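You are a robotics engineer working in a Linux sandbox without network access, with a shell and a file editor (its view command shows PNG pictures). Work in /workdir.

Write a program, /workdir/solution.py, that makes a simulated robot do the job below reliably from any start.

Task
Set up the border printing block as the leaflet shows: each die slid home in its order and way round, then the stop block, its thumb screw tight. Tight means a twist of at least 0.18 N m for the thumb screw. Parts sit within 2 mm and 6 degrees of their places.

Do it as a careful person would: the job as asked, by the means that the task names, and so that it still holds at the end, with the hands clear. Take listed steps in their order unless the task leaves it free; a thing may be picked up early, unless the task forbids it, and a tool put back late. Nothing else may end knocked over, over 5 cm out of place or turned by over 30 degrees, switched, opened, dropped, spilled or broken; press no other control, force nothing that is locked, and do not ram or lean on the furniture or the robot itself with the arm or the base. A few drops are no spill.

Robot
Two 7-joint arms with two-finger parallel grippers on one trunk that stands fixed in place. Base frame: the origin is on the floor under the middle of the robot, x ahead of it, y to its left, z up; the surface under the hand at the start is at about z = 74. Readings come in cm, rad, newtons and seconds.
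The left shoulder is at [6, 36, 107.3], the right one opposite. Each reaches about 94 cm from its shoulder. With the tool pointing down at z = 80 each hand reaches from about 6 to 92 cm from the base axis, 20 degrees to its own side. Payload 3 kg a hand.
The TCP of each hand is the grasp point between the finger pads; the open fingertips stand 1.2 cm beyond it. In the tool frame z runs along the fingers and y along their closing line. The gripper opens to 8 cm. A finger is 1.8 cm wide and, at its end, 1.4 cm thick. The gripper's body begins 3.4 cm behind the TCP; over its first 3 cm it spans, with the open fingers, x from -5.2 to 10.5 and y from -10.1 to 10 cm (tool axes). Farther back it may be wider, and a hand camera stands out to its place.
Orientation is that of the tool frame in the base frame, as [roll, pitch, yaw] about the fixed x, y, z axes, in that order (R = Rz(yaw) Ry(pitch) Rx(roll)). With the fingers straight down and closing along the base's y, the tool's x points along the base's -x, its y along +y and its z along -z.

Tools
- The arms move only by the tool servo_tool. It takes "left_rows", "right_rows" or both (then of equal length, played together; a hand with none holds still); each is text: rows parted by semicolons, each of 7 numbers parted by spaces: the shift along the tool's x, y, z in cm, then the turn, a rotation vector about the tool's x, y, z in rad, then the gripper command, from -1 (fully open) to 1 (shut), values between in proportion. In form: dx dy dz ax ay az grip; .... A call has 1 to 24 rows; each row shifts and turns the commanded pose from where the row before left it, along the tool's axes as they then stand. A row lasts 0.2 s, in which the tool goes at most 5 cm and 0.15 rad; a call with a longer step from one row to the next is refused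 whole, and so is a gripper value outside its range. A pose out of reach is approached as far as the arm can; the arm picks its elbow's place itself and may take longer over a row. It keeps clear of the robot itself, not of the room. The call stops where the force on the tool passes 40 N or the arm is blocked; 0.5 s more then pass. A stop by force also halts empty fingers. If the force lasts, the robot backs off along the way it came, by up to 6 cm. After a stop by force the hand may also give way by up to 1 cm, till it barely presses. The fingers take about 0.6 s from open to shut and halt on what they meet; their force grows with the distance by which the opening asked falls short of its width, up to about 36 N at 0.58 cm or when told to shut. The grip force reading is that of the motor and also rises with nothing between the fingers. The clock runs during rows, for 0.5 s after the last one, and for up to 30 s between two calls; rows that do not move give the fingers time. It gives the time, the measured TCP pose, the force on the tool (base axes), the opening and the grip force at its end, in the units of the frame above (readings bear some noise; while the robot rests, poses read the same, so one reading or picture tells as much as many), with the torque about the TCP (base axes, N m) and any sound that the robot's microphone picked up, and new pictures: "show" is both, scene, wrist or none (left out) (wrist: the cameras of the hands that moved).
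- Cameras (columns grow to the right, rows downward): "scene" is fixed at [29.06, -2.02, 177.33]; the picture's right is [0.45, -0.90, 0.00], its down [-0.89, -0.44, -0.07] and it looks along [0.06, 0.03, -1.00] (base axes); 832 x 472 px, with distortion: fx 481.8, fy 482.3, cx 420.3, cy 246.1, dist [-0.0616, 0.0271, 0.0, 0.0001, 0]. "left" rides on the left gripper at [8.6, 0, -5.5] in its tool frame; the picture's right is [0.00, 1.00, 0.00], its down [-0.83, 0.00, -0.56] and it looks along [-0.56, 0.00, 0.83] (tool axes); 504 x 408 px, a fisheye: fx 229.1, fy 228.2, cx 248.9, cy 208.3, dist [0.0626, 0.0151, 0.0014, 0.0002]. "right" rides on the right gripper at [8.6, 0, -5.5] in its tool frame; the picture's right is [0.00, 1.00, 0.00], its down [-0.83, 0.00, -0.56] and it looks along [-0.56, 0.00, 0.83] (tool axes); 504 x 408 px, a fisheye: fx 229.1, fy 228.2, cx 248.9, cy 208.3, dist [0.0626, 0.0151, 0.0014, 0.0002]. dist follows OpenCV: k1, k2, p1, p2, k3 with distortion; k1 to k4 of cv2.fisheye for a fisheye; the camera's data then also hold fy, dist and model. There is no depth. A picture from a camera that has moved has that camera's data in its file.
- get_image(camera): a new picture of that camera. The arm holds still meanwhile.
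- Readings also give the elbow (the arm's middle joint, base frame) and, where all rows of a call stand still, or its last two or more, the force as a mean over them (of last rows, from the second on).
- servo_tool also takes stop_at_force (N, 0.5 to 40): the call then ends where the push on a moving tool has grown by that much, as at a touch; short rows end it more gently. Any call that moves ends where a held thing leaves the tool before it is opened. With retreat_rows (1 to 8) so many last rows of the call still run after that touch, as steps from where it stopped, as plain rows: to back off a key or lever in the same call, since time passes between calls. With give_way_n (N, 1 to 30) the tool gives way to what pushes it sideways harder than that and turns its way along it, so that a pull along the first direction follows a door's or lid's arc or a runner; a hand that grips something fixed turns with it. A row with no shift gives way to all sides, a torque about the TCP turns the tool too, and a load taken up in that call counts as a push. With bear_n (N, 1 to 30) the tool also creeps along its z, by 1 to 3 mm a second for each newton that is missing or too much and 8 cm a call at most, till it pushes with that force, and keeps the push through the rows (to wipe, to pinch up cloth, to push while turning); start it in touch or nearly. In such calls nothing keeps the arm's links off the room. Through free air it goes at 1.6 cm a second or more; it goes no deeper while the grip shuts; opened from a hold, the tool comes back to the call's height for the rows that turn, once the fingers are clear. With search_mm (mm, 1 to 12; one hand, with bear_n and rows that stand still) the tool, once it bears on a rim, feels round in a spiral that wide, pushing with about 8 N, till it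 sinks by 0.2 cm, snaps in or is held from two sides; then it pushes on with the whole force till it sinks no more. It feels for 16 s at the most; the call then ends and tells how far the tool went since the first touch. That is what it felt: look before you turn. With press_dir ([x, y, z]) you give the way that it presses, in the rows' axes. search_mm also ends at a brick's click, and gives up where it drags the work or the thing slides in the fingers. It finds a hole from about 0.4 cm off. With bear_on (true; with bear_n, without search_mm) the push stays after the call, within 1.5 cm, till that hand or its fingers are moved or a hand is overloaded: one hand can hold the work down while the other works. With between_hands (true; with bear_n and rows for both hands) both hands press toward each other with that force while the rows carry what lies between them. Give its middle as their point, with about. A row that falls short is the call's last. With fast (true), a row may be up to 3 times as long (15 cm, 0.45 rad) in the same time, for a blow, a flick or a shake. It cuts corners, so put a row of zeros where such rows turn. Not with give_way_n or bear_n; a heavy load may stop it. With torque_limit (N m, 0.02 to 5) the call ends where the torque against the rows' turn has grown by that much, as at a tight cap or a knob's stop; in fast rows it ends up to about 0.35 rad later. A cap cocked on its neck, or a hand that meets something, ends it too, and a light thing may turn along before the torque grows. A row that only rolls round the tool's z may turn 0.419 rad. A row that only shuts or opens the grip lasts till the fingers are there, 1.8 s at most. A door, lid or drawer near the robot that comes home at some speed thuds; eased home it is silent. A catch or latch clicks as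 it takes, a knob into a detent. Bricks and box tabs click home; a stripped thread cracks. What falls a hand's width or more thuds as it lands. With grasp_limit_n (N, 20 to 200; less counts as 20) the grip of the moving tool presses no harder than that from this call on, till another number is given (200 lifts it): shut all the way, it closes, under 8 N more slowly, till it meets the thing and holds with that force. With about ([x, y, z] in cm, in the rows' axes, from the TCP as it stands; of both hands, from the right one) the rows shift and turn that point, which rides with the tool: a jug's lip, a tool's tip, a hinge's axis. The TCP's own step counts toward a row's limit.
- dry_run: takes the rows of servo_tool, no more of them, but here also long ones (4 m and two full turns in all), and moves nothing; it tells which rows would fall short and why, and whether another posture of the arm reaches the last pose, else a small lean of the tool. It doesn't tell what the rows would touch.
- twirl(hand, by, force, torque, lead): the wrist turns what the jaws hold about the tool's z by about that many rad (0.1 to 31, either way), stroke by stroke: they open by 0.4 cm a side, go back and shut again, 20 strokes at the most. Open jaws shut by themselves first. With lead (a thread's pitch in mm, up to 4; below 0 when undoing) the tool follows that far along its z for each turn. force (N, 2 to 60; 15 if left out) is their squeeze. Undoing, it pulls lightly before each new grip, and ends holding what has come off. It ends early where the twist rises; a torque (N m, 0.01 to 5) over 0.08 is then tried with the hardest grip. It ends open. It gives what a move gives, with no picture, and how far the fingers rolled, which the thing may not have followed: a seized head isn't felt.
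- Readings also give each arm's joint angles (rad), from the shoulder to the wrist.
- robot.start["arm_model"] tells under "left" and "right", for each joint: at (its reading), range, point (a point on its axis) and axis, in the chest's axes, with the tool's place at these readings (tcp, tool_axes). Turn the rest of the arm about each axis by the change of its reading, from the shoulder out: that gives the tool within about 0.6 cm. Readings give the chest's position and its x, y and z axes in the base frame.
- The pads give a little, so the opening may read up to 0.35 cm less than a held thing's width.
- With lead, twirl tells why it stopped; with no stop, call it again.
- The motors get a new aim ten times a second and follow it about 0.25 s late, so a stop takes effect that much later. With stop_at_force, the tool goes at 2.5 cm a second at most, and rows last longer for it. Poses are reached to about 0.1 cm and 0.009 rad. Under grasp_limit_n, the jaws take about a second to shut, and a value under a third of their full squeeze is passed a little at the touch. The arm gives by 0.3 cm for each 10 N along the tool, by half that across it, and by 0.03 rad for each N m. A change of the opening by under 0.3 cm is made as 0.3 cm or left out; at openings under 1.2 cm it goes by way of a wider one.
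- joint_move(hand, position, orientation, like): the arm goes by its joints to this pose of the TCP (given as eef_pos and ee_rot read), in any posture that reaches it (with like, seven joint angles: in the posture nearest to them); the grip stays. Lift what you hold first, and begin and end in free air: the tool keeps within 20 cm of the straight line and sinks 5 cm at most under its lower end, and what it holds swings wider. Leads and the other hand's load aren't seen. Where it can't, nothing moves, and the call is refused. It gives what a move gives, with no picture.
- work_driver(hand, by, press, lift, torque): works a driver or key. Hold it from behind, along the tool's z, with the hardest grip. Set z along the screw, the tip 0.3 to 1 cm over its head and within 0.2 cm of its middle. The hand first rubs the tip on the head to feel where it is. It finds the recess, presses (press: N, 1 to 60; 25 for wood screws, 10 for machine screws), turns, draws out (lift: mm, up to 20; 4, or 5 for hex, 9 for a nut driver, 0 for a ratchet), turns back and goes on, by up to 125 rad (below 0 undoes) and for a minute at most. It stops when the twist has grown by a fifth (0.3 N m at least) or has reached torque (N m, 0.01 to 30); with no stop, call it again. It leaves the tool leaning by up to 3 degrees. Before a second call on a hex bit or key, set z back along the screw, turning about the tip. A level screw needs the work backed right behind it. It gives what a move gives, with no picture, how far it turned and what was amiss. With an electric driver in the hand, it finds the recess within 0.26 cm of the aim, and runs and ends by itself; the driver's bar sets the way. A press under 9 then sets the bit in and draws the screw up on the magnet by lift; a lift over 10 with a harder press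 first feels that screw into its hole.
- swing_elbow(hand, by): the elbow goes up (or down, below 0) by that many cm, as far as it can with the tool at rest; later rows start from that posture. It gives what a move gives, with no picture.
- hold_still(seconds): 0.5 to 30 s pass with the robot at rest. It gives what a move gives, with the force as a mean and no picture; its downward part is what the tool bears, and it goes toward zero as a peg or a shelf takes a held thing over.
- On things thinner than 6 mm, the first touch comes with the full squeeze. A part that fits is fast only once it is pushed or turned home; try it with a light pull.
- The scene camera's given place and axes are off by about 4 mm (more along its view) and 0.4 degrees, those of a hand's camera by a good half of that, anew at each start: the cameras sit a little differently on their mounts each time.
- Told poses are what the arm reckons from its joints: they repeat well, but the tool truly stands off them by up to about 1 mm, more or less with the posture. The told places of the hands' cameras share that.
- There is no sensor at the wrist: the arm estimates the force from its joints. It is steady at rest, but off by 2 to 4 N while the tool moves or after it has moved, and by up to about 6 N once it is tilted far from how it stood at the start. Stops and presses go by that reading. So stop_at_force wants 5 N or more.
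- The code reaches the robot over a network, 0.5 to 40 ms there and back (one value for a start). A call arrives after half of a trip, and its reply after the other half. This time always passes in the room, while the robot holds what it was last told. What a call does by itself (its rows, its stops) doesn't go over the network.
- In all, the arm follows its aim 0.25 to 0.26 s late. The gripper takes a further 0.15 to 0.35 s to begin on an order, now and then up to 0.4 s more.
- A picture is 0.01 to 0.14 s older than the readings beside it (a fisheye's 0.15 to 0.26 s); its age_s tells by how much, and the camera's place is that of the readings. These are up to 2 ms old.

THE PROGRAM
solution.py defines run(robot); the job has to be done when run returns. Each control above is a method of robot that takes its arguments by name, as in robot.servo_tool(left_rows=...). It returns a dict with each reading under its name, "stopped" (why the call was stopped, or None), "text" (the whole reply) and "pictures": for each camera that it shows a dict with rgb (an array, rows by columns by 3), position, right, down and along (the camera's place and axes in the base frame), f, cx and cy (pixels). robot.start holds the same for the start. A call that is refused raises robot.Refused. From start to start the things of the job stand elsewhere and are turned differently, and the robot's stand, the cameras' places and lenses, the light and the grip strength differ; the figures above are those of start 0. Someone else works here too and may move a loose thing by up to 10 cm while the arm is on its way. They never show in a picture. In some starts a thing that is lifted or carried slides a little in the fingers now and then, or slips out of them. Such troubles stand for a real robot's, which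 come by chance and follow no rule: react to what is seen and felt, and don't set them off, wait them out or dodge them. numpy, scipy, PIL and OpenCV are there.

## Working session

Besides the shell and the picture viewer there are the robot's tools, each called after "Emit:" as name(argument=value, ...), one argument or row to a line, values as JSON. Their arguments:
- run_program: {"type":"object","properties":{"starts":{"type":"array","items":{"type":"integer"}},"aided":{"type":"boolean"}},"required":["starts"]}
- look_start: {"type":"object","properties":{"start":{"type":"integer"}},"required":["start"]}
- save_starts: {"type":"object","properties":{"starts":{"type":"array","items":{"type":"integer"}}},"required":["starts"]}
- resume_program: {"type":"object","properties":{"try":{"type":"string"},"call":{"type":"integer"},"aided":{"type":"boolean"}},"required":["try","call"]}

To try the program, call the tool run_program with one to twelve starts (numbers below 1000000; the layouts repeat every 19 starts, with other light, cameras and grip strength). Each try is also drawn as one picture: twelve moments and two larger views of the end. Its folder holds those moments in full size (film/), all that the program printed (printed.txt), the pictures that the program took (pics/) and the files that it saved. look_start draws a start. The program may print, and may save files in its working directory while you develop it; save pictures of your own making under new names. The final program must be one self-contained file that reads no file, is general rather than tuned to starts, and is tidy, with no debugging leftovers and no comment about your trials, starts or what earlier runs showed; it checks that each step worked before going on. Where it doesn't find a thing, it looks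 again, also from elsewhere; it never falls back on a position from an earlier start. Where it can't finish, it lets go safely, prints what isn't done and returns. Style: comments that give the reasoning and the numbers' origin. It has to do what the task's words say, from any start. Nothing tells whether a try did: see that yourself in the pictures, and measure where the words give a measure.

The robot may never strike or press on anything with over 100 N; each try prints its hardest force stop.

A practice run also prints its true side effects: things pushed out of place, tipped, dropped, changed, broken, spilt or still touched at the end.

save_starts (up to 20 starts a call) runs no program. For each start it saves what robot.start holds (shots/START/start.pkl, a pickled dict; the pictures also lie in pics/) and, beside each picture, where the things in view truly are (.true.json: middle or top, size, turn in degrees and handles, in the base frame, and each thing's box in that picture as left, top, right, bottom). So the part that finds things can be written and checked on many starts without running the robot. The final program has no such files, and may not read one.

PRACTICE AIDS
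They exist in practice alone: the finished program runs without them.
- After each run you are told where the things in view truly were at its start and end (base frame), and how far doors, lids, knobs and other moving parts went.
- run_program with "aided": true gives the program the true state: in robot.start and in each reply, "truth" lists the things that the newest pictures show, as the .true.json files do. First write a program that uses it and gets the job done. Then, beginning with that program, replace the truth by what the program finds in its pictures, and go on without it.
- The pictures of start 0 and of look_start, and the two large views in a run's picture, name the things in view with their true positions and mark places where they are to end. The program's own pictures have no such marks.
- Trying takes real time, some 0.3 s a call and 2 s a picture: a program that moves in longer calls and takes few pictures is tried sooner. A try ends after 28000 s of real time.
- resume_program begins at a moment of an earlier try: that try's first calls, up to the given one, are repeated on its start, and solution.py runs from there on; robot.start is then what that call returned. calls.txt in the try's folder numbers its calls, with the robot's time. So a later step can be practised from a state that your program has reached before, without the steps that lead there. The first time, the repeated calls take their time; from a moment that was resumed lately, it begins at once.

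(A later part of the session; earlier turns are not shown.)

```bash
cd /workdir; cat dev/p0_head.py dev/p1_shapes.py dev/p3_motion.py
```

```text
"""Sets up the border printing block."""
import collections
import functools
import itertools

import cv2
import numpy as np
from scipy import ndimage
from scipy.spatial.transform import Rotation

# --------------------------------------------------------------------------------------------------
# Small geometry
# --------------------------------------------------------------------------------------------------

EX, EY, EZ = np.eye(3)
DOWN = np.diag([-1.0, 1.0, -1.0])       # fingers straight down, closing along the base's y


def unit(v):
    return v / (np.linalg.norm(v, axis=-1, keepdims=True) + 1e-12)


def turn(axis, degrees):
    return Rotation.from_rotvec(np.asarray(axis, float) * np.radians(degrees)).as_matrix()


def rotvec(R):
    return Rotation.from_matrix(R).as_rotvec()


def heading(v):
    """Direction of a vector seen from above, in degrees."""
    return np.degrees(np.arctan2(v[1], v[0]))


def angle(a, b):
    return np.degrees(np.arccos(np.clip(unit(a) @ unit(b), -1, 1)))


def toward(a, b):
    """The shortest turn that takes the direction a to b."""
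    return turn(unit(np.cross(a, b)), angle(a, b))


class Pose:
    """A place and an orientation. a @ b chains poses; a(points) maps points out of the frame a."""

    def __init__(self, p=(0, 0, 0), R=np.eye(3)):
        self.p, self.R = np.array(p, float), np.array(R, float)

    def __matmul__(self, other):
        return Pose(self(other.p), self.R @ other.R)

    def __call__(self, points):
        return np.asarray(points, float) @ self.R.T + self.p

    def inv(self):
        return Pose(-self.p @ self.R, self.R.T)

    def moved(self, shift):
        """Shifted along the base's axes."""
        return Pose(self.p + shift, self.R)

    def nudged(self, twist):
        """Shifted and turned (cm, rad) along its own axes."""
        return self @ Pose(twist[:3], Rotation.from_rotvec(twist[3:]).as_matrix())


# --------------------------------------------------------------------------------------------------
# Shapes. The sizes are measured on close pictures of the kit, to about 0.3 mm.
# --------------------------------------------------------------------------------------------------

class Shape:
    """A union of upright prisms, with points sampled on its edges and on its faces."""

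    def __init__(self, spacing):
        self.spacing = spacing
        self.solids, self._edges, self._faces = [], [], []
        self.seen = slice(None)     # the solids that can block a view

    def line(self, a, b, side1=EZ, side2=EZ, smooth=False):
        """An edge between faces with these normals; a smooth one shows only as a silhouette."""
        a, b = np.array(a, float), np.array(b, float)
        n = max(1, round(np.linalg.norm(b - a) / self.spacing))
        for t in (np.arange(n) + 0.5) / n:
            self._edges.append([*(a + (b - a) * t), *unit(b - a), *side1, *side2, smooth])

    def outline(self, xy, z):
        for a, b in zip(xy, np.roll(xy, -1, 0)):
            self.line([*a, z], [*b, z])

    def prism(self, xy, z0, z1, paint, smooth=False, base=True):
        """xy runs anticlockwise. base is False where the prism grows out of another without a seam."""
        xy = np.array(xy, float)
        step = np.roll(xy, -1, 0) - xy
        normals = unit(np.c_[step[:, 1], -step[:, 0], np.zeros(len(xy))])
        offsets = (normals[:, :2] * xy).sum(1)
        self.solids.append((np.vstack([normals, EZ, -EZ]), np.r_[offsets, z1, -z0]))

        def cells(lo, hi):
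            n = max(1, round((hi - lo) / self.spacing))
            return lo + (np.arange(n) + 0.5) * (hi - lo) / n, (hi - lo) / n

        zs, dz = cells(z0, z1)
        for a, d, n, n_next in zip(xy, step, normals, np.roll(normals, -1, 0)):
            self.line([*a, z1], [*(a + d), z1], n, EZ)
            if base:
                self.line([*a, z0], [*(a + d), z0], n, -EZ)
            self.line([*(a + d), z0], [*(a + d), z1], n, n_next, smooth)
            ss, ds = cells(0, np.linalg.norm(d))
            self._faces += [[*(a + unit(d) * s), z, *n, ds * dz, paint] for s in ss for z in zs]
        (xs, dx), (ys, dy) = (cells(lo, hi) for lo, hi in zip(xy.min(0), xy.max(0)))
        for q in itertools.product(xs, ys):
            if (normals[:, :2] @ q < offsets).all():
                self._faces += [[*q, z1, *EZ, dx * dy, paint], [*q, z0, *-EZ, dx * dy, paint]]

    def box(self, x0, x1, y0, y1, z0, z1, paint, base=True):
        y0, y1 = sorted((y0, y1))
        self.prism([(x0, y0), (x1, y0), (x1, y1), (x0, y1)], z0, z1, paint, base=base)

    def patch(self, points, paint):
        """Level points that only tell what colour to expect there."""
        self._faces += [[*q, *EZ, self.spacing ** 2, paint] for q in points]

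    def finish(self, R=np.eye(3)):
        """Turns the samples into arrays, and the whole shape by R."""
        e, f = np.array(self._edges), np.array(self._faces)
        f = f[self.distance(f[:, :3] + 0.03 * f[:, 3:6]) > 0]       # drop faces that lie inside
        f = f[np.random.default_rng(0).permutation(len(f))]         # so any first few are a fair sample
        self.solids = [(normals @ R.T, offsets) for normals, offsets in self.solids]
        self.edge, self.tangent, self.side1, self.side2 = (e[:, i:i + 3] @ R.T for i in (0, 3, 6, 9))
        self.smooth = e[:, 12] > 0
        self.face, self.normal = f[:, :3] @ R.T, f[:, 3:6] @ R.T
        self.area, self.paint = f[:, 6], f[:, 7].astype(int)
        self.low, self.high = self.edge.min(0), self.edge.max(0)
        self.middle = (self.low + self.high) / 2
        self.material = np.bincount(self.paint).argmax()
        return self

    def distance(self, points):
        """Distance of points from the shape, below 0 inside; near corners it errs on the short side."""
        return np.min([(points @ normals.T - offsets).max(-1) for normals, offsets in self.solids], 0)

    def hides(self, points, eye):
        """Which of the points the shape hides from the eye (all in the shape's frame)."""
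        ray = eye - points
        start = points + 0.06 * unit(ray)
        hidden = np.zeros(len(points), bool)
        for normals, offsets in self.solids[self.seen]:
            rate = ray @ normals.T
            t = (offsets - 0.015 - start @ normals.T) / np.where(rate == 0, 1e-9, rate)
            hidden |= np.where(rate < 0, t, 0).max(1) < np.where(rate >= 0, t, 1).min(1)
        return hidden


def circle(radius, n, x=0.0, y=0.0):
    a = np.arange(n) * 2 * np.pi / n
    return np.c_[x + radius * np.cos(a), y + radius * np.sin(a)]


def mirrored(half):
    return half + [(-x, y) for x, y in half[::-1] if x]


# Outlines of the motifs in mm, traced from the dies: x to the right, y up as the motif stands upright.
MOTIFS = {
    "lotus": [mirrored([(0, 13.2), (2.4, 8.5), (3.5, 3.7), (10.6, 6.7), (9.3, -0.8), (14.6, -3.6),
                        (11.5, -7.2), (3.5, -7.4), (0, -4.8)]),
              mirrored([(0, -11.3), (4, -10.8), (10.4, -8.8), (10.8, -10.9), (3, -13.6)])],
    "fish": [[(y, x) for x, y in mirrored([(0, -14.9), (4.4, -12.8), (6.3, -10.1), (7.5, -6.8), (7.3, 2),
                                           (3.7, 8), (3.9, 10), (6.1, 14.2), (0, 13.4)])]],
    "elephant": [[(-14.3, 8.4), (-14.3, 0.9), (-11.6, -1.1), (-7.1, 0.1), (-2.6, -0.8), (-2.4, -8.5),
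                  (1.2, -8.5), (1.6, -2.3), (5.8, -2.3), (8.6, -8.6), (11.8, -8.4), (11, -2.6),
                  (14.7, -2.7), (13.3, 3.1), (8.3, 6.1), (-0.8, 6.1), (-5.8, 7.9), (-8.8, 6.6),
                  (-10.2, 2.8), (-11.6, 8.4)]],
    "leaf": [mirrored([(0, 13.2), (1.5, 12.2), (3.6, 7.8), (5.9, 4.8), (7.1, 0.4), (6.1, -4.3),
                       (1.3, -7.9), (0.7, -12.7)])],
    "sun": [circle(1, 24) * np.tile([12.6, 7.3], 12)[:, None]],
}
DIES = list(MOTIFS)
PAINTS = DIES + ["dark wood", "light wood", "brass", "glare", "black", "paper", "mat", "table", "shade"]
DARK_WOOD, LIGHT_WOOD, BRASS, GLARE, BLACK, PAPER, MAT, TABLE, SHADE = range(len(DIES), len(PAINTS))

DIE_LENGTH, DIE_WIDTH, DIE_HEIGHT, FOOT_WIDTH = 3.19, 2.78, 2.71, 3.77
STOP_LENGTH, STOP_WIDTH, STOP_HEIGHT, STOP_HOLE = 5.8, 3.8, 1.5, 1.41
HEAD_RADIUS, SHANK = 1.3, 0.54
HEAD_TOP, NECK, TIP = 1.58, 0.62, -1.57     # along the screw, from its middle
# The holder: x runs from the closed end to the open bay, z up from its underside.
FLOOR, END_WALL, LIP_END, LIP_TOP, HOLE = 1.4, -10.6, 5.4, 2.3, 9.75
MAT_LENGTH, MAT_WIDTH, MAT_THICKNESS = 68.0, 33.0, 0.8


def in_motif(name, xy):
    """Which of the points (cm, on a die's top) lie on the motif."""
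    outlines = [np.float32(o) / 10 for o in MOTIFS[name]]
    return np.array([any(cv2.pointPolygonTest(o, (float(x), float(y)), False) > 0 for o in outlines)
                     for x, y in xy])


def die_shape(name):
    """Origin under the middle of the foot; x runs along the channel, the foot stands out in y."""
    s, a, f, c = Shape(0.28), DIE_LENGTH / 2, FOOT_WIDTH / 2, 0.2
    s.prism([(c - a, -f), (a - c, -f), (a, c - f), (a, f - c), (a - c, f), (c - a, f), (-a, f - c),
             (-a, c - f)], 0, 0.55, DARK_WOOD)
    s.box(-a, a, -DIE_WIDTH / 2, DIE_WIDTH / 2, 0.55, DIE_HEIGHT, DARK_WOOD, base=False)
    if name != "sun":       # the sun's rays are too fine to serve as edges
        for o in MOTIFS[name]:
            s.outline(np.array(o) / 10, DIE_HEIGHT + 0.09)
    s.finish()
    top = np.flatnonzero(s.face[:, 2] == DIE_HEIGHT)
    motif = top[in_motif(name, s.face[top, :2])]
    s.paint[motif] = PAINTS.index(name)
    s.area[motif] *= 3      # it alone tells the dies apart, so it weighs more
    return s


def stop_shape():
    """Origin in its middle. Its edges are bevelled, so its outline shows 0.4 mm inside its size."""
    s, (a, b, c) = Shape(0.35), np.array([STOP_LENGTH, STOP_WIDTH, STOP_HEIGHT]) / 2 - 0.04
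    s.box(-a, a, -b, b, -c, c, LIGHT_WOOD)
    s.outline(circle(0.34, 14, STOP_HOLE), STOP_HEIGHT / 2)
    s.patch([(x, y, STOP_HEIGHT / 2) for x, y in circle(0.15, 10, STOP_HOLE)], DARK_WOOD)
    return s.finish()


def screw_shape():
    s = Shape(0.22)
    s.prism(circle(HEAD_RADIUS - 0.02, 28), NECK, HEAD_TOP, BRASS, smooth=True)     # the knurl's mean outline
    s.prism(circle(SHANK / 2, 8), TIP, NECK, BRASS, smooth=True)
    s.finish().middle = EZ * (NECK + HEAD_TOP) / 2      # the head is what shows from afar
    return s


def holder_shape():
    s = Shape(0.5)
    s.box(-11.6, 11.55, -2.8, 2.8, 0, FLOOR, LIGHT_WOOD)
    s.box(-11.6, END_WALL, -2.8, 2.8, FLOOR, 2.38, LIGHT_WOOD, base=False)
    for side in (1, -1):
        s.box(LIP_END, 11.4, 2.03 * side, 2.8 * side, FLOOR, 1.7, LIGHT_WOOD)
        s.box(END_WALL, LIP_END, 2.03 * side, 2.8 * side, FLOOR, 2.07, LIGHT_WOOD, base=False)
    s.outline(circle(0.32, 12, HOLE), FLOOR)
    return with_lips(s)


def with_lips(s):
    """Adds the holder's two brass lips, with their rivets."""
    lip = [(END_WALL, 1.46), (4.66, 1.46), (LIP_END, 1.8), (LIP_END, 2.8), (END_WALL, 2.8)]
    for side in (1, -1):
        s.prism([(x, y * side) for x, y in lip[::side]], 2.07, LIP_TOP, BRASS, base=False)
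        for x in (-9.2, -2.6, 4.0):
            s.outline(circle(0.18, 8, x, 2.4 * side), LIP_TOP + 0.03)
    return s.finish()


def rest_shape():
    s = Shape(0.5)
    s.prism(circle(2.4, 24), 0, 1.8, BLACK, smooth=True)
    return s.finish()


def mat_shape():
    """Origin in the middle of its top. It is known by its rim: grey within, the table's wood without."""
    s, a, b = Shape(1.5), MAT_LENGTH / 2, MAT_WIDTH / 2
    s.solids.append((np.vstack([np.eye(3), -np.eye(3)]), np.array([a, b, -0.01, a, b, MAT_THICKNESS])))
    s.outline(np.array([(-a, -b), (a, -b), (a, b), (-a, b)]), 0)
    for x, y in itertools.product(np.arange(-38.25, 39, 1.5), np.arange(-20.25, 21, 1.5)):
        out = max(abs(x) - a, abs(y) - b)
        if 0.5 < abs(out) < 4:
            s.patch([(x, y, 0)], TABLE if out > 0 else MAT)
    return s.finish()


SHEET_WIDTH, SHEET_LENGTH = 42.0, 30.6
SHEET = turn(EX, 60)        # the leaflet leans back by 30 degrees; axes: right, up the sheet, out of it


def leaflet_shape():
    """Origin in the middle of its lower edge, y away from the reader. It is known by that edge."""
    s, a = Shape(1.2), SHEET_WIDTH / 2
    s.solids.append((np.vstack([np.eye(3), -np.eye(3)]), np.array([a, SHEET_LENGTH, -0.01, a, 0, 6])))
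    s.outline(np.array([(-a, 0), (a, 0), (a, SHEET_LENGTH), (-a, SHEET_LENGTH)]), 0)
    for x, y in itertools.product(np.arange(-26.4, 27, 1.2), np.arange(-3, 12, 1.2)):
        if abs(x) < a and y > 0:
            s.patch([(x, y, 0)], PAPER)
        elif y < 3:
            s.patch([np.array([x, y, 0]) @ SHEET], TABLE)
    return s.finish(SHEET)


@functools.lru_cache(maxsize=None)
def hand_shape(opening):
    """The gripper in its tool frame, after the robot's description and its pictures."""
    s, w = Shape(0.6), opening / 2
    for side in (1, -1):
        s.box(-0.9, 0.9, side * w, side * (w + 1.4), -0.6, 1.2, BLACK)
        s.box(-1.0, 1.0, side * (w + 0.2), side * (w + 2.0), -1.5, -0.6, BLACK)
        s.box(-1.1, 1.1, side * (w + 0.2), side * (w + 2.6), -3.4, -1.5, BLACK)
    s.spacing = 1.6
    s.box(-5.2, 3.0, -10.2, 10.2, -11, -3.4, BLACK)
    s.seen = slice(len(s.solids))       # what follows is behind the lens
    s.box(3.0, 10.5, -2.6, 2.6, -10, -3.4, BLACK)
    s.prism(circle(6, 8), -26, -11, BLACK)
    return s.finish()


SHAPES = {name: die_shape(name) for name in DIES}
SHAPES.update(stop=stop_shape(), screw=screw_shape(), holder=holder_shape(), rest=rest_shape(),
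              mat=mat_shape(), leaflet=leaflet_shape())
LIPS = with_lips(Shape(1))


# --------------------------------------------------------------------------------------------------
# Moving
# --------------------------------------------------------------------------------------------------

CARRY_Z = MAT_Z + 8.7       # a part hangs up to 3.5 cm under the TCP, and the filled holder is 4.3 high
HIGH_Z = 104.5              # the fingertips pass over the leaflet, which is 26.5 cm high


class Mishap(Exception):
    """A step did not work out; the job goes on from a fresh look."""


def facing(yaw):
    """The tool pointing down, its camera looking toward this heading."""
    return turn(EZ, yaw) @ DOWN


class Arm:
    def __init__(self, name, start):
        self.name, self.side = name, 1 if name == "left" else -1
        self.shoulder = np.array([6, 36 * self.side, 107.3])
        self.park = Pose((34, 50 * self.side, HIGH_Z), facing(-55 * self.side))     # watching the work
        self.opening = 8.0          # as asked; 0 is a full squeeze
        self.holds = None           # name of the part between the fingers ...
        self.grasp = None           # ... its pose in the tool frame ...
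        self.grip_width = None      # ... and the opening that it gave
        self.read(start)
        self.aim = self.tool        # the commanded pose, which rows count from
        self.easy_joints = self.joints

    def read(self, reply):
        if reply.get(self.name + "_eef_pos") is not None:
            R = Rotation.from_euler("xyz", reply[self.name + "_ee_rot"]).as_matrix()
            self.tool, self.width = Pose(reply[self.name + "_eef_pos"], R), reply[self.name + "_width"]
            self.joints = np.array(reply[self.name + "_joint angles"])

    def parked(self):
        return np.linalg.norm(self.aim.p - self.park.p) < 1

    def shape(self):
        return hand_shape(round(float(self.width), 1))

    def easy_yaw(self, point):
        """The tool's yaw with the last joint in the middle of its range (from the arm's model)."""
        return heading(point - self.shoulder) - 45 * self.side

    def split(self, pose):
        """An orientation as a lean from straight down and a yaw, the yaw counted as the wrist turns."""
        z = pose.R[:, 2]
        lean = unit(np.cross(-EZ, z)) * angle(-EZ, z)
        easy = self.easy_yaw(pose.p)
        return lean, easy + (heading(-(turn(-lean, 1) @ pose.R)[:, 0]) - easy + 180) % 360 - 180

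    def strain(self, pose):
        """0 for an easy pose, more toward the arm's limits, infinite beyond them.

        The last joint turns 164 degrees each way, and the elbow can add a few. The wrist lies 20.7 cm
        behind the TCP and gets 80.6 cm from the shoulder.
        """
        twist = abs(self.split(pose)[1] - self.easy_yaw(pose.p))
        stretch = np.linalg.norm(pose((0, 0, -20.7)) - self.shoulder)
        across = -pose.p[1] * self.side
        if twist > 170 or stretch > 79.5 or across > 27:
            return np.inf
        return (max(twist - 110, 0) / 30 + max(stretch - 70, 0) / 6 + max(36 - stretch, 0) / 8
                + max(across - 10, 0) / 15)

    def line(self, a, b, step, turn_step=7.8, ease=False):
        """Poses from a to b, at most step cm and turn_step degrees apart (a row takes 5 and 8.6)."""
        (lean_a, yaw_a), (lean_b, yaw_b) = self.split(a), self.split(b)
        rows = max(np.linalg.norm(b.p - a.p) / step, (abs(yaw_b - yaw_a) + np.linalg.norm(lean_b - lean_a)) / turn_step)
        speeds = np.ones(max(int(np.ceil(rows)), 1))
        if ease:
            speeds = np.r_[0.3, 0.65, speeds, 0.65, 0.3]
        return [Pose(a.p + (b.p - a.p) * t, turn(lean_a + (lean_b - lean_a) * t, 1) @ facing(yaw_a + (yaw_b - yaw_a) * t))
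                for t in np.cumsum(speeds) / speeds.sum()]

    def through(self, goals, *args, **kwargs):
        return [pose for a, b in zip([self.aim] + goals, goals) for pose in self.line(a, b, *args, **kwargs)]

    def rows(self, poses):
        steps = [a.inv() @ b for a, b in zip([self.aim] + poses, poses)]
        return "; ".join(" ".join("%.5f" % v for v in (*s.p, *rotvec(s.R), 1 - self.opening / 4)) for s in steps)


class Workplace:
    """The robot, and what it knows of the things before it."""

    def __init__(self, robot):
        self.robot = robot
        self.arms = [Arm(name, robot.start) for name in ("left", "right")]
        self.things = {}
        self.mounts = {arm.name: np.zeros(6) for arm in self.arms}

    def other(self, arm):
        return self.arms[arm is self.arms[0]]

    def note(self, reply):
        """Takes in the readings of a call, and raises a Mishap if a part has left the fingers."""
        for arm in self.arms:
            arm.read(reply)
            drift = arm.aim.inv() @ arm.tool
            if reply.get("stopped") or np.linalg.norm(drift.p) > 0.6 or np.linalg.norm(rotvec(drift.R)) > 0.04:
                arm.aim = arm.tool
            if arm.holds:
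                self.things[arm.holds] = arm.tool @ arm.grasp
        stopped = reply.get("stopped") or ""
        for arm in self.arms:
            said = "left the tool" in stopped and f"{self.other(arm).name} hand" not in stopped
            if arm.holds and (said or arm.width < 0.5 * arm.grip_width):
                name, arm.holds = arm.holds, None
                pose = self.things[name]        # it is looked for right under where it was
                self.things[name] = standing(SHAPES[name], np.r_[pose.p[:2], MAT_Z], pose.R)
                raise Mishap(f"the {name} slipped out")
        return stopped

    def play(self, paths, **options):
        """Runs {arm: poses}, and two still rows so that a picture after it is sharp. Gives why it stopped."""
        count = max(len(poses) for poses in paths.values()) + 2
        for first in range(0, count, 24):
            rows = {}
            for arm, poses in paths.items():
                part = (poses + poses[-1:] * count)[first:min(first + 24, count)]
                rows[arm.name + "_rows"], arm.aim = arm.rows(part), part[-1]
            stopped = self.note(self.robot.servo_tool(**rows, **options))
            if stopped:
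                return stopped
        return None

    def move(self, arm, *goals, step=3.5):
        """Straight lines through free air."""
        stopped = self.play({arm: arm.through(list(goals), step, ease=True)})
        if stopped:
            raise Mishap(f"the {arm.name} arm was stopped: {stopped}")

    def creep(self, arm, goal, step=0.45, force=8):
        """A straight line that ends at a touch; the force reading is off by up to 4 N. True if it touched."""
        return bool(self.play({arm: arm.through([goal], step, 2, ease=True)}, stop_at_force=force))

    def settle(self, arm, goal):
        """Goes to a pose nearby and takes out what the joints' friction leaves of the way."""
        touched = self.creep(arm, goal, 0.3)
        miss = goal.p - arm.tool.p
        if not touched and np.linalg.norm(miss) > 0.04:
            self.creep(arm, arm.aim.moved(miss), 0.3)

    def fingers(self, arm, opening):
        arm.opening = float(np.clip(opening, 0, 8))
        self.note(self.robot.servo_tool(**{arm.name + "_rows": arm.rows([arm.aim])}))

    def look(self, arm):
        picture = self.robot.get_image(camera=arm.name)["pictures"][arm.name]
        return View(picture, arm.name, [(a.shape(), a.tool) for a in self.arms], self.mounts, self.things)

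    def clearance(self, arm, tool, opening, skip=()):
        """The room (cm) that the hand has in this pose, beyond a margin for what is not known exactly."""
        hand, other = hand_shape(round(opening, 1)), self.other(arm)
        local = np.vstack([hand.edge, hand.face])
        if arm.holds and arm.holds not in skip:
            local = np.vstack([local, arm.grasp(SHAPES[arm.holds].edge)])
        points, margin = tool(local), np.where(local[:, 2] > -1.6, 0.1, 0.4)
        room = (points[:, 2] - ground_height(self.things["mat"], points) - margin).min()
        obstacles = [(SHAPES[n], pose, 0.4 if n == "leaflet" else 0) for n, pose in self.things.items()
                     if n not in ("mat", arm.holds, *skip)]
        if "hand" not in skip:
            obstacles.append((other.shape(), other.tool, 1))
        for shape, pose, extra in obstacles:
            q = pose.inv()(points)
            near = ((q > shape.low - 3) & (q < shape.high + 3)).all(1)
            if near.any():
                room = min(room, (shape.distance(q[near]) - margin[near] - extra).min())
        return room

    def reaches(self, arm, *goals):
        """Whether the arm itself says that it gets through these poses."""
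        poses = arm.through(list(goals), 100, 80)
        try:
            reply = self.robot.dry_run(**{arm.name + "_rows": arm.rows(poses)})
        except self.robot.Refused:
            return False
        return not reply.get(arm.name + " hand would fall short")

    def route(self, arm, goal):
        """A way to a pose in free air, round the leaflet and the other hand; None if there is none."""
        start, opening = arm.aim, max(arm.opening, arm.width)
        inward = unit((self.things["mat"].p - EX * 8 - goal.p) * (1, 1, 0))
        away = -self.things["leaflet"].R[:, 1]
        routes = [[goal]]
        for shift in (4 * EZ, 6 * away, 6 * away + 5 * EZ, 12 * away + 8 * EZ, 12 * inward + 8 * EZ):
            routes += [[goal.moved(shift), goal], [start.moved(shift), goal],
                       [start.moved(shift), goal.moved(shift), goal]]
        routes.append([Pose((*p.p[:2], HIGH_Z + 4), p.R) for p in (start, goal)] + [goal])
        least = min(0.3, *(self.clearance(arm, pose, opening) - 0.1 for pose in (start, goal)))
        for route in routes:
            if (all(self.clearance(arm, pose, opening) > least for pose in arm.through(route, 2.5))
                    and self.reaches(arm, *route)):
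                return route
        return None

    def travel(self, arm, goal):
        """Goes to a pose in free air; by way of the parking place if the arm's posture bars the way."""
        route = self.route(arm, goal)
        if route is None:
            self.park(arm)
            route = self.route(arm, goal)
        if route is None:
            raise Mishap(f"the {arm.name} hand has no free way")
        self.move(arm, *route)

    def rise(self, arm):
        """Draws the tool back along the fingers, clear of what is between them, and up to carrying height."""
        back = arm.aim @ Pose(-2.5 * EZ)
        if arm.aim.p[2] < CARRY_Z - 0.3 or np.linalg.norm(arm.tool.p - self.other(arm).tool.p) < 5:
            self.move(arm, back, back.moved(EZ * max(CARRY_Z - back.p[2], 0)), step=2)

    def park(self, arm):
        """Takes the hand to its own side, and the arm out of a posture that is near the joints' ends."""
        if not arm.parked():
            self.rise(arm)
            route = self.route(arm, arm.park)
            if route:
                self.move(arm, *route)
            else:       # as high as it gets, since a move by the joints may sink by 5 cm
                self.move(arm, arm.aim.moved(EZ * max(HIGH_Z + 4 - arm.aim.p[2], 0)))
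        if not arm.parked() or np.abs(arm.joints - arm.easy_joints)[[0, 2]].max() > 1.2:
            angles = Rotation.from_matrix(arm.park.R).as_euler("xyz")
            self.note(self.robot.joint_move(hand=arm.name, position=arm.park.p.tolist(),
                                            orientation=angles.tolist(), like=arm.easy_joints.tolist()))
            arm.aim = arm.tool

    def visit(self, arm, goal):
        """Travels to a pose with the other arm out of the way."""
        self.park(self.other(arm))
        self.travel(arm, goal)

    def look_at(self, point, height, yaws=None, arms=None):
        """Takes a picture of a point from about this height above it, with the first of the yaws that suits."""
        found = []
        for arm in arms or self.arms:
            choice = yaws or arm.easy_yaw(point) + np.array([0, 45, -45, 90, -90])
            for (rank, yaw), back in itertools.product(enumerate(choice), (0, 4, 8)):
                R = facing(yaw)
                pose = Pose(point + EZ * height + (R[:, 0] + unit((arm.shoulder - point) * (1, 1, 0)) / 2) * back, R)
                cost = arm.strain(pose) + 0.5 * rank + back / 5 + 0.4 * arm.parked()
                found.append((cost, arm, pose))
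        for cost, arm, pose in sorted(found, key=lambda f: f[0]):
            if cost < np.inf and self.clearance(arm, pose, 8, ["hand"]) > 0.5:
                self.park(self.other(arm))
                if self.reaches(arm, pose):
                    self.travel(arm, pose)
                    return self.look(arm)
        raise Mishap("there is no place to look from")
```

```bash
cd /workdir; sed -n 1,400p dev/p4_job.py
```

```text
# --------------------------------------------------------------------------------------------------
# Keeping track of the things on the table
# --------------------------------------------------------------------------------------------------

PARTS = DIES + ["stop", "screw"]
STOP_PLACE = HOLE - STOP_HOLE       # its hole over the thread; it then just touches the lips
STOP_TOP = FLOOR + STOP_HEIGHT
SCREW_SEAT = STOP_TOP - NECK        # the screw's middle with its head on the stop block


class Bench(Workplace):
    """Finds the things on the table, and finds them again when they have moved."""

    def __init__(self, robot):
        super().__init__(robot)
        self.places = {}        # each part's place in the holder's frame, in the order of fitting

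    def overview(self, nearer=0):
        """Both hands pass over the table side by side, above everything, and take eight pictures."""
        views = []
        for arm in self.arms if "leaflet" in self.things else ():       # at the start they are high up
            self.park(arm)
        for x, y in ((58, 10), (58, -10), (38, -10), (38, 10)):
            goals = {arm: Pose((x - nearer, y + 20 * arm.side, HIGH_Z), DOWN) for arm in self.arms}
            self.play({arm: arm.through([goal], 4, ease=True) for arm, goal in goals.items()})
            views += [self.look(arm) for arm in self.arms]
        self.play({arm: arm.through([arm.park], 4, ease=True) for arm in self.arms})
        return views

    def surroundings(self, point=None, reach=14):
        """The area (x0, x1, y0, y1) around a point, or the whole mat. The table ends 5 cm before the mat."""
        rim = self.things["mat"](SHAPES["mat"].edge)
        corners = rim if point is None else np.array([point])
        (x0, y0, _), (x1, y1, _) = corners.min(0) - reach, corners.max(0) + reach
        x0 = max(x0, rim[:, 0].min() - 5)
        return x0, max(x1, x0 + reach), y0, y1

    def find_fixtures(self):
        """Finds the mat, the leaflet, the holder and the screw rest. Gives the pictures."""
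        for nearer in (0, 6, -6):
            views = self.overview(nearer)
            self.things.clear()
            for arm in self.arms:
                arm.easy_joints = arm.joints
            for name, z, yaws, step in (("mat", MAT_Z, range(0, 180, 10), 3),
                                        ("leaflet", TABLE_Z, range(-140, -35, 10), 2.5),
                                        ("holder", MAT_Z, range(0, 360, 15), 2),
                                        ("rest", MAT_Z, [0], 1.5)):
                area = (30, 80, -30, 30) if name == "mat" else self.surroundings(reach=24 * (name == "leaflet"))
                pose = find_upright(views, name, area, z, yaws, step)
                if pose is not None and colour_share(views, SHAPES[name], pose) > 0.15:
                    self.things[name] = pose
                if "mat" not in self.things:
                    break
                if name == "mat":
                    for view in views:
                        view.forget()
            if {"leaflet", "holder"} <= set(self.things):
                return views
        raise Mishap("the mat, the leaflet or the holder is not to be seen")

    def calibrate(self, arm):
        """Finds how the camera sits on the hand, from how the holder seems to shift as the hand turns."""
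        for _ in range(3):
            self.mounts[arm.name] = np.zeros(6)
            views, seen = [], []
            for yaw in (-80, 0, 80):
                point = self.things["holder"].p
                yaws = list(arm.easy_yaw(point) + yaw + np.array([0, 20, -20]))
                views.append(self.look_at(point + EZ * FLOOR, 10, yaws, [arm]))
                seen.append(self.track_holder(views[-1:], (1, 1, 0.5, 0.002, 0.002, 0.3)).p - EZ * MAT_Z)
            A = np.vstack([np.hstack([np.eye(3)[:, :2], -view.told.R]) for view in views])
            x = np.linalg.lstsq(A, np.concatenate(seen), rcond=0.05)[0]
            holder = Pose((*x[:2], MAT_Z), turn(EZ, heading(self.things["holder"].R[:, 0])))
            if np.abs(A @ x - np.concatenate(seen)).max() < 0.3:        # else it was moved meanwhile
                self.mounts[arm.name][:3] = x[2:]
                self.things["holder"] = fit_edges(views, SHAPES["holder"], holder, FLAT, calibrate=True)
                return
        raise Mishap(f"the {arm.name} camera's pictures do not agree")

    def read_order(self):
        """Gives the dies from the closed end on, each with whether the leaflet has it upside down."""
        for height, yaw in ((13, 0), (17, 20), (11, -20), (20, 0)):
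            leaflet = self.things["leaflet"]
            view = self.look_at(leaflet(SHEET @ (9, 4.85, 0)), height, [heading(leaflet.R[:, 1]) + yaw])
            order = read_leaflet(view, leaflet)
            if order:
                print("The leaflet shows:", ", ".join(n + " (upside down)" * flipped for n, flipped in order))
                return order
        raise Mishap("the leaflet cannot be read")

    def prepare(self):
        views = self.find_fixtures()
        for arm in self.arms:
            self.calibrate(arm)
        for slot, (name, flipped) in enumerate(self.read_order()):
            self.places[name] = Pose((END_WALL + (slot + 0.5) * DIE_LENGTH, 0, FLOOR), turn(EZ, 180 * flipped))
        self.places["stop"] = Pose((STOP_PLACE, 0, FLOOR + STOP_HEIGHT / 2))
        self.places["screw"] = Pose((HOLE, 0, SCREW_SEAT))
        for view in views:
            view.forget()
        self.survey(views)

    def in_holder(self, name):
        return self.things["holder"].inv() @ self.things[name]

    def held(self, name):
        return name in [arm.holds for arm in self.arms]

    def seated(self, name):
        """Whether a part stands on the holder's floor in line with the channel; the screw: in its hole."""
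        if name not in self.things or self.held(name):
            return False
        pose = self.in_holder(name)
        x, y, z = pose(SHAPES[name].low * EZ)
        if name == "screw":
            return np.hypot(x - HOLE, y) < 0.6 and z < STOP_TOP - 0.5 and pose.R[2, 2] > 0.95
        return abs(x) < 11 and abs(y) < 0.3 and abs(z - FLOOR) < 0.3 and min(abs(pose.R[0, 0]), pose.R[2, 2]) > 0.99

    def misfit(self, name):
        """How far a part is from its place: the shift in the holder's axes (cm) and the turn (degrees)."""
        pose, place = self.in_holder(name), self.places[name]
        turned = angle(pose.R[:, 2], EZ)
        if name != "screw":
            along = angle(pose.R[:, 0], place.R[:, 0])
            turned = max(turned, min(along, 180 - along) if name == "sun" else along)
        return pose.p - place.p, turned

    def track_holder(self, views, sigmas=FLAT, pushed=0):
        """Updates the holder's pose. pushed: how far it may have been shoved toward its closed end."""
        shape, old = SHAPES["holder"], self.things["holder"]
        last = Pose((*old.p[:2], MAT_Z), turn(EZ, heading(old.R[:, 0])))
        riders = {name: self.in_holder(name) for name in PARTS if self.seated(name)}

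        def carry(holder):      # what is in it goes along
            self.things.update({name: holder @ pose for name, pose in riders.items()}, holder=holder)

        def rated(start, bonus=0):
            carry(start)
            fit = fit_edges(views, shape, start, sigmas)
            carry(fit)
            return merit(views, "holder", fit) + bonus, fit

        starts = [last @ Pose(-x * EX) for x in np.arange(0.4, pushed + 0.5, 0.4)]
        starts.append(align(views, shape, last, (0.5, 0.5, 0, 0, 0, 0.03)))
        score, pose = best_of([rated(last, 0.02)] + [rated(start) for start in starts])
        if score < 0.5:
            for name in riders:
                del self.things[name]
            yaws = heading(last.R[:, 0]) + np.arange(-45, 50, 10)
            moved = find_upright(views, "holder", self.surroundings(last.p), MAT_Z, yaws, 1.5)
            if moved is not None:
                score, pose = best_of([(score, pose), rated(moved, -0.05)])
        carry(pose if score > 0.22 else old)        # in the hand's shade a right fit scores down to 0.3
        if score <= 0.22:
            raise Mishap("the holder is not where it was")
        return pose

    def with_seated(self, name, views, fits):
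        """Picks the best of a part's fits. Where it could be seated in the holder, it most likely is."""
        score, pose = best_of(fits)
        x, y, _ = self.things["holder"].inv()(pose(SHAPES[name].middle))
        if name == "screw":
            likely = np.hypot(x - HOLE, y) < 1.5
            starts = [Pose((HOLE, 0, SCREW_SEAT + z)) for z in np.arange(0, 1.3, 0.2)]
        else:
            likely = abs(x) < 12 and abs(y) < 2
            starts = [standing(SHAPES[name], np.array([x + dx, 0, FLOOR]), turn(EZ, yaw))
                      for dx in (0, 0.3, -0.3, 0.6, -0.6, 1, -1, 1.5, -1.5) for yaw in (0, 180)]
        if likely:
            seated_score, seated = fit_seated(views, name, [self.things["holder"] @ start for start in starts])
            if seated_score + 0.12 > score:
                return seated
        return pose

    def spot(self, name, views, area):
        """Searches pictures for a part, first as it usually lies, and notes it if it is there."""
        self.things.pop(name, None)
        for any_posture in (False, True):
            fits = find_part(views, name, area, self.things, any_posture)
            pose = self.with_seated(name, views, fits) if fits else None
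            if fits and believable(views, name, pose):
                self.things[name] = pose
                return True
        return False

    def survey(self, views=None):
        """Finds all the loose parts anew, over the whole table."""
        if views is None:
            views = self.overview()
            self.track_holder(views)
        loose = [name for name in PARTS if not self.seated(name) and not self.held(name)]
        for name in loose:
            self.things.pop(name, None)
        for name in loose:
            self.spot(name, views, self.surroundings(reach=10))

    def search(self, name):
        """Looks for a lost part: over the whole table from above, then patch by patch from close by."""
        self.survey()
        for y, x in itertools.product((-10, 10), (-28, -9, 9, 28)):
            if name in self.things:
                return
            point = self.things["mat"]((x * np.sign(y), y, 0))
            views = [self.look_at(point, height, yaws) for height, yaws in ((14, None), (12, [90, -90, 0]))]
            self.spot(name, views, self.surroundings(point, 20))
        if name not in self.things:
            raise Mishap(f"the {name} is not to be found")

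    def track(self, name, views):
        """Updates a part's pose. False if it is no longer about where it was."""
        if SHAPES["holder"].distance(self.in_holder(name).p) < 5:
            self.track_holder(views[-1:])
        last = self.things[name]
        fits = [(-1, last)] if self.seated(name) else [refine(views, name, last, self.things)]
        pose = self.with_seated(name, views, fits)
        if believable(views[-1:], name, pose):
            self.things[name] = pose
            return True
        self.spot(name, views[-1:], self.surroundings(last.p))
        return False


# --------------------------------------------------------------------------------------------------
# Taking and putting down loose parts
# --------------------------------------------------------------------------------------------------

HOVER = 4.5     # cm behind a grasp: the fingertips clear the part, and the camera has it close

# tool: the tool's pose in the part's frame. direct: the part can go on into the holder in this grasp.
Grasp = collections.namedtuple("Grasp", "tool width cost direct")
# part: the part's pose. later: the tool's poses after the grasp, or None if the part is to be put down.
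Plan = collections.namedtuple("Plan", "cost arm part grasp later opening", defaults=[None])


def tool_axes(closing, approach):
    return np.column_stack([np.cross(closing, approach), closing, approach])


def grasps(name, pose):
    """The ways to take a part that lies in this pose, upright or leaning about the closing line."""
    down = -pose.R[2]
    rolling = name == "screw" and abs(down[2]) < 0.7
    if rolling:     # across the shank, 0.6 cm clear of the head, or else from end to end
        across = unit(np.cross(down, EZ))
        seats = [(turn(EZ, roll) @ across, -0.9 * EZ, 0.25 + abs(roll) / 30, SHANK, abs(roll) / 15)
                 for roll in (0, 10, -10)] + [(EZ, 0 * EZ, 0.45, HEAD_TOP - TIP, 1)]
    elif name == "screw":       # standing on its head: by the shank; on its tip: by the head's rim
        seat = (-1.2 * EZ, 0, SHANK) if down[2] > 0 else (NECK * EZ, 1.35, 2 * HEAD_RADIUS)
        seats = [(turn(EZ, yaw) @ EY, *seat, 0) for yaw in range(0, 180, 45)]
    elif name == "stop":        # the fingertips end 0.55 cm over its underside, and so over the bay's walls
        seats = [(EY, 0 * EZ, 1.0, STOP_WIDTH, 0), (EX, 0 * EZ, 1.0, STOP_LENGTH, 0.5),
                 (EZ, 0 * EZ, 0, STOP_HEIGHT, 0.5)]
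    else:                       # the fingertips end 1.35 cm over its foot, and so 0.45 cm over the lips
        seats = [(EY, 1.85 * EZ, 0.7, DIE_WIDTH, 0), (EX, 1.6 * EZ, 0.7, DIE_LENGTH, 0.2),
                 (EZ, 1.4 * EZ, 0.4, DIE_HEIGHT + 0.09, 1)]
    # Beside an obstacle the fingers may only find room off the middle of the faces.
    asides = (0,) if name == "screw" else (0, 1.1, -1.1)
    for (axis, point, back, width, cost), sign in itertools.product(seats, (1, -1)):
        if abs(axis @ down) > 0.7:
            continue
        faces = [a for a in (*np.eye(3), *-np.eye(3)) if abs(a @ axis) < 0.1]
        if rolling:
            faces = [unit(down * (1, 1, 0))] if axis is EZ else [np.cross(EZ, axis), np.cross(axis, EZ)]
        square = max(faces, key=lambda a: a @ down)
        for lean, aside in itertools.product((0, 15, -15, 30, -30, 45, -45), asides):
            R = tool_axes(sign * axis, turn(axis, lean) @ square)
            if name == "screw":     # the other hand needs the head free, and no camera beside it
                direct = lean == 0 and width == SHANK and R[2, 0] < 0.5
            else:
                from_above = square[2] < -0.5 or name == "stop" and square[2] > 0.5
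                direct = abs(lean) <= 15 and not aside and axis is EY and from_above
            tool = Pose(point, R) @ Pose((aside, 0, -back - abs(lean) / 150))
            yield Grasp(tool, width, cost + abs(lean) / 12 + 4 * abs(aside), direct)


def ways_down(name, grasp, anyhow):
    """Directions in a held part that may point up when it is put down, the best first.

    A die goes down upright, or leaning so little that it falls upright (it tips at 50 degrees). With
    anyhow, any other posture will do where that can't be had.
    """
    back, closing = -grasp.R[2], grasp.R[1]
    if name == "screw":
        return [unit(back * (1, 1, 0)) if abs(back[2]) < 0.8 else EZ * np.sign(back[2])]
    top = EZ * np.sign(back[2]) if name == "stop" else EZ
    others = [way[2] for way in postures(name)[1:]] if anyhow else []
    return [turn(closing, lean) @ top for lean in (0, 15, -15, 30, -30)] + others


class Handler(Bench):
    """Takes loose parts in a grasp that suits the next step, and moves them where none does."""

    def helper(self):
        """The arm on the side of the holder's closed end. It fetches the screw and then holds the holder."""
        return max(self.arms, key=lambda arm: -arm.side * self.things["holder"].R[1, 0])

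    def ready(self, name):
        """Whether a part stands in the holder the right way round, so that it only has to be slid."""
        return name != "screw" and self.seated(name) and self.misfit(name)[1] < 10

    def in_bay(self, name):
        """Where a part is set down: a die 1.2 cm short of the lips, the stop block 3.5 mm short of its place."""
        place = self.places[name]
        return place.moved(0.35 * EX) if name == "stop" else Pose((LIP_END + 1.2 + DIE_LENGTH / 2, 0, FLOOR), place.R)

    def onward(self, name, arm, tool):
        """The poses that the tool has to reach at the holder in a direct grasp; None if not this arm."""
        if name == "screw":
            return [] if arm is self.helper() else None
        stops = [self.places[name]] if self.ready(name) else [self.in_bay(name), self.places[name]]
        return [self.things["holder"] @ stop @ tool for stop in stops]

    def options(self, name, lying, change=0.4):
        """Plans for a part that lies so, the easiest first. change: the cost of bringing in a parked arm."""
        plans = []
        for pose in [lying] + [lying @ Pose(R=turn(EZ, 180))] * (name == "sun"):
            for arm, grasp in itertools.product(self.arms, grasps(name, pose)):
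                cost = arm.strain(pose @ grasp.tool) + grasp.cost + change * arm.parked()
                later = self.onward(name, arm, grasp.tool) if grasp.direct else None
                if later is not None:
                    plans.append(Plan(cost + max(map(arm.strain, later), default=0), arm, pose, grasp, later))
                plans.append(Plan(cost + 6, arm, pose, grasp, None))
        return sorted((plan for plan in plans if plan.cost < np.inf), key=lambda plan: plan.cost)

    def free_place(self, arm, name, grasp, anyhow):
        """Where the tool can put a part down on the mat: in the clear, and easy to take again."""
        others = [(SHAPES[n], pose.inv()) for n, pose in self.things.items() if n not in (name, "mat")]
        places = self.things["mat"](grid(-26, 27, -11.5, 12, 2.3, 0).reshape(-1, 3))
        room = np.min([shape.distance(back(places + EZ)) for shape, back in others], 0).clip(None, 8)
        away = np.linalg.norm(places[:, :2] - (46, 0), axis=1)
        places = places[np.argsort(away - 4 * room)][:12]
        for up, place in itertools.product(ways_down(name, grasp, anyhow), places):
            up, found = grasp.R @ up, []
            for yaw in range(-135, 136, 45) if angle(up, -EZ) < 62 else ():
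                R = facing(arm.easy_yaw(place) + yaw) @ toward(up, -EZ)
                lying = standing(SHAPES[name], place + 0.05 * EZ, R @ grasp.R)
                tool = lying @ grasp.inv()
                if arm.strain(tool) < 1.5 and self.clearance(arm, tool, 7, [name, "hand"]) > -0.05:
                    then = self.options(name, levelled(name, lying, self.things["mat"]))
                    found += [(-arm.strain(tool) - plan.cost - abs(yaw) / 900, tool) for plan in then[:1]]
            if found:
                return best_of(found)[1]
        return None

    def plan(self, name, change=0.4):
        """The first of the options for which there is room and which the arm says it reaches, or None.

        A part that no grasp can stand upright is moved into the open or turned part of the way.
        """
        for anyhow, plan in itertools.product((False, True), self.options(name, self.things[name], change)):
            arm, tool = plan.arm, plan.part @ plan.grasp.tool
            hover = tool @ Pose(-HOVER * EZ)
            if angle(tool.R[:, 2], -EZ) > 58:
                continue
            opening = next((w for w in (min(plan.grasp.width + 2.4, 8), plan.grasp.width + 1.2)
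                            if all(self.clearance(arm, p, w, [name, "hand"]) > 0 for p in (tool, hover))), None)
            if opening is None:
                continue
            later = plan.later
            if later is None:
                later = [self.free_place(arm, name, plan.grasp.tool.inv(), anyhow)]
                if later[0] is None:
                    continue
            self.park(self.other(arm))
            if self.reaches(arm, hover, tool, hover, *later):
                return plan._replace(opening=opening)
        return None

    def approach(self, name):
        """Measures a part from two sides and ends with a hand right over it. Gives the plan."""
        for count in range(5):
            if name not in self.things:
                self.search(name)
            plan, yaws = self.plan(name), list(np.arange(0, 360, 60) + 100 * count)
            if plan:
                tool = plan.part @ plan.grasp.tool
                yaw = plan.arm.split(tool)[1]
                roomy = 1 if plan.arm.easy_yaw(tool.p) > yaw else -1
                yaws = list(yaw + roomy * np.array([50, 90, 20, -50, 140]))
            views = [self.look_at(self.things[name](SHAPES[name].middle), 11, yaws, plan and [plan.arm])]
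            while self.track(name, views) and len(views) < 4:
                if name == "screw" and self.seated(name):       # it may have taken the thread: it stays
                    return None
                plan = self.plan(name, 1.5 * len(views))        # so that the arms don't keep taking turns
                if plan is None:
                    break
                hover = plan.part @ plan.grasp.tool @ Pose(-HOVER * EZ)
                off = plan.arm.aim.inv() @ hover
                plan.arm.opening = plan.opening
                if len(views) > 1 and np.linalg.norm(off.p) < 1.5 and np.linalg.norm(rotvec(off.R)) < 0.3:
                    self.move(plan.arm, hover, step=1)
                    return plan
                self.visit(plan.arm, hover)
                views.append(self.look(plan.arm))
        raise Mishap(f"no hand gets at the {name}")

    def grip(self, arm, name, grasp):
```

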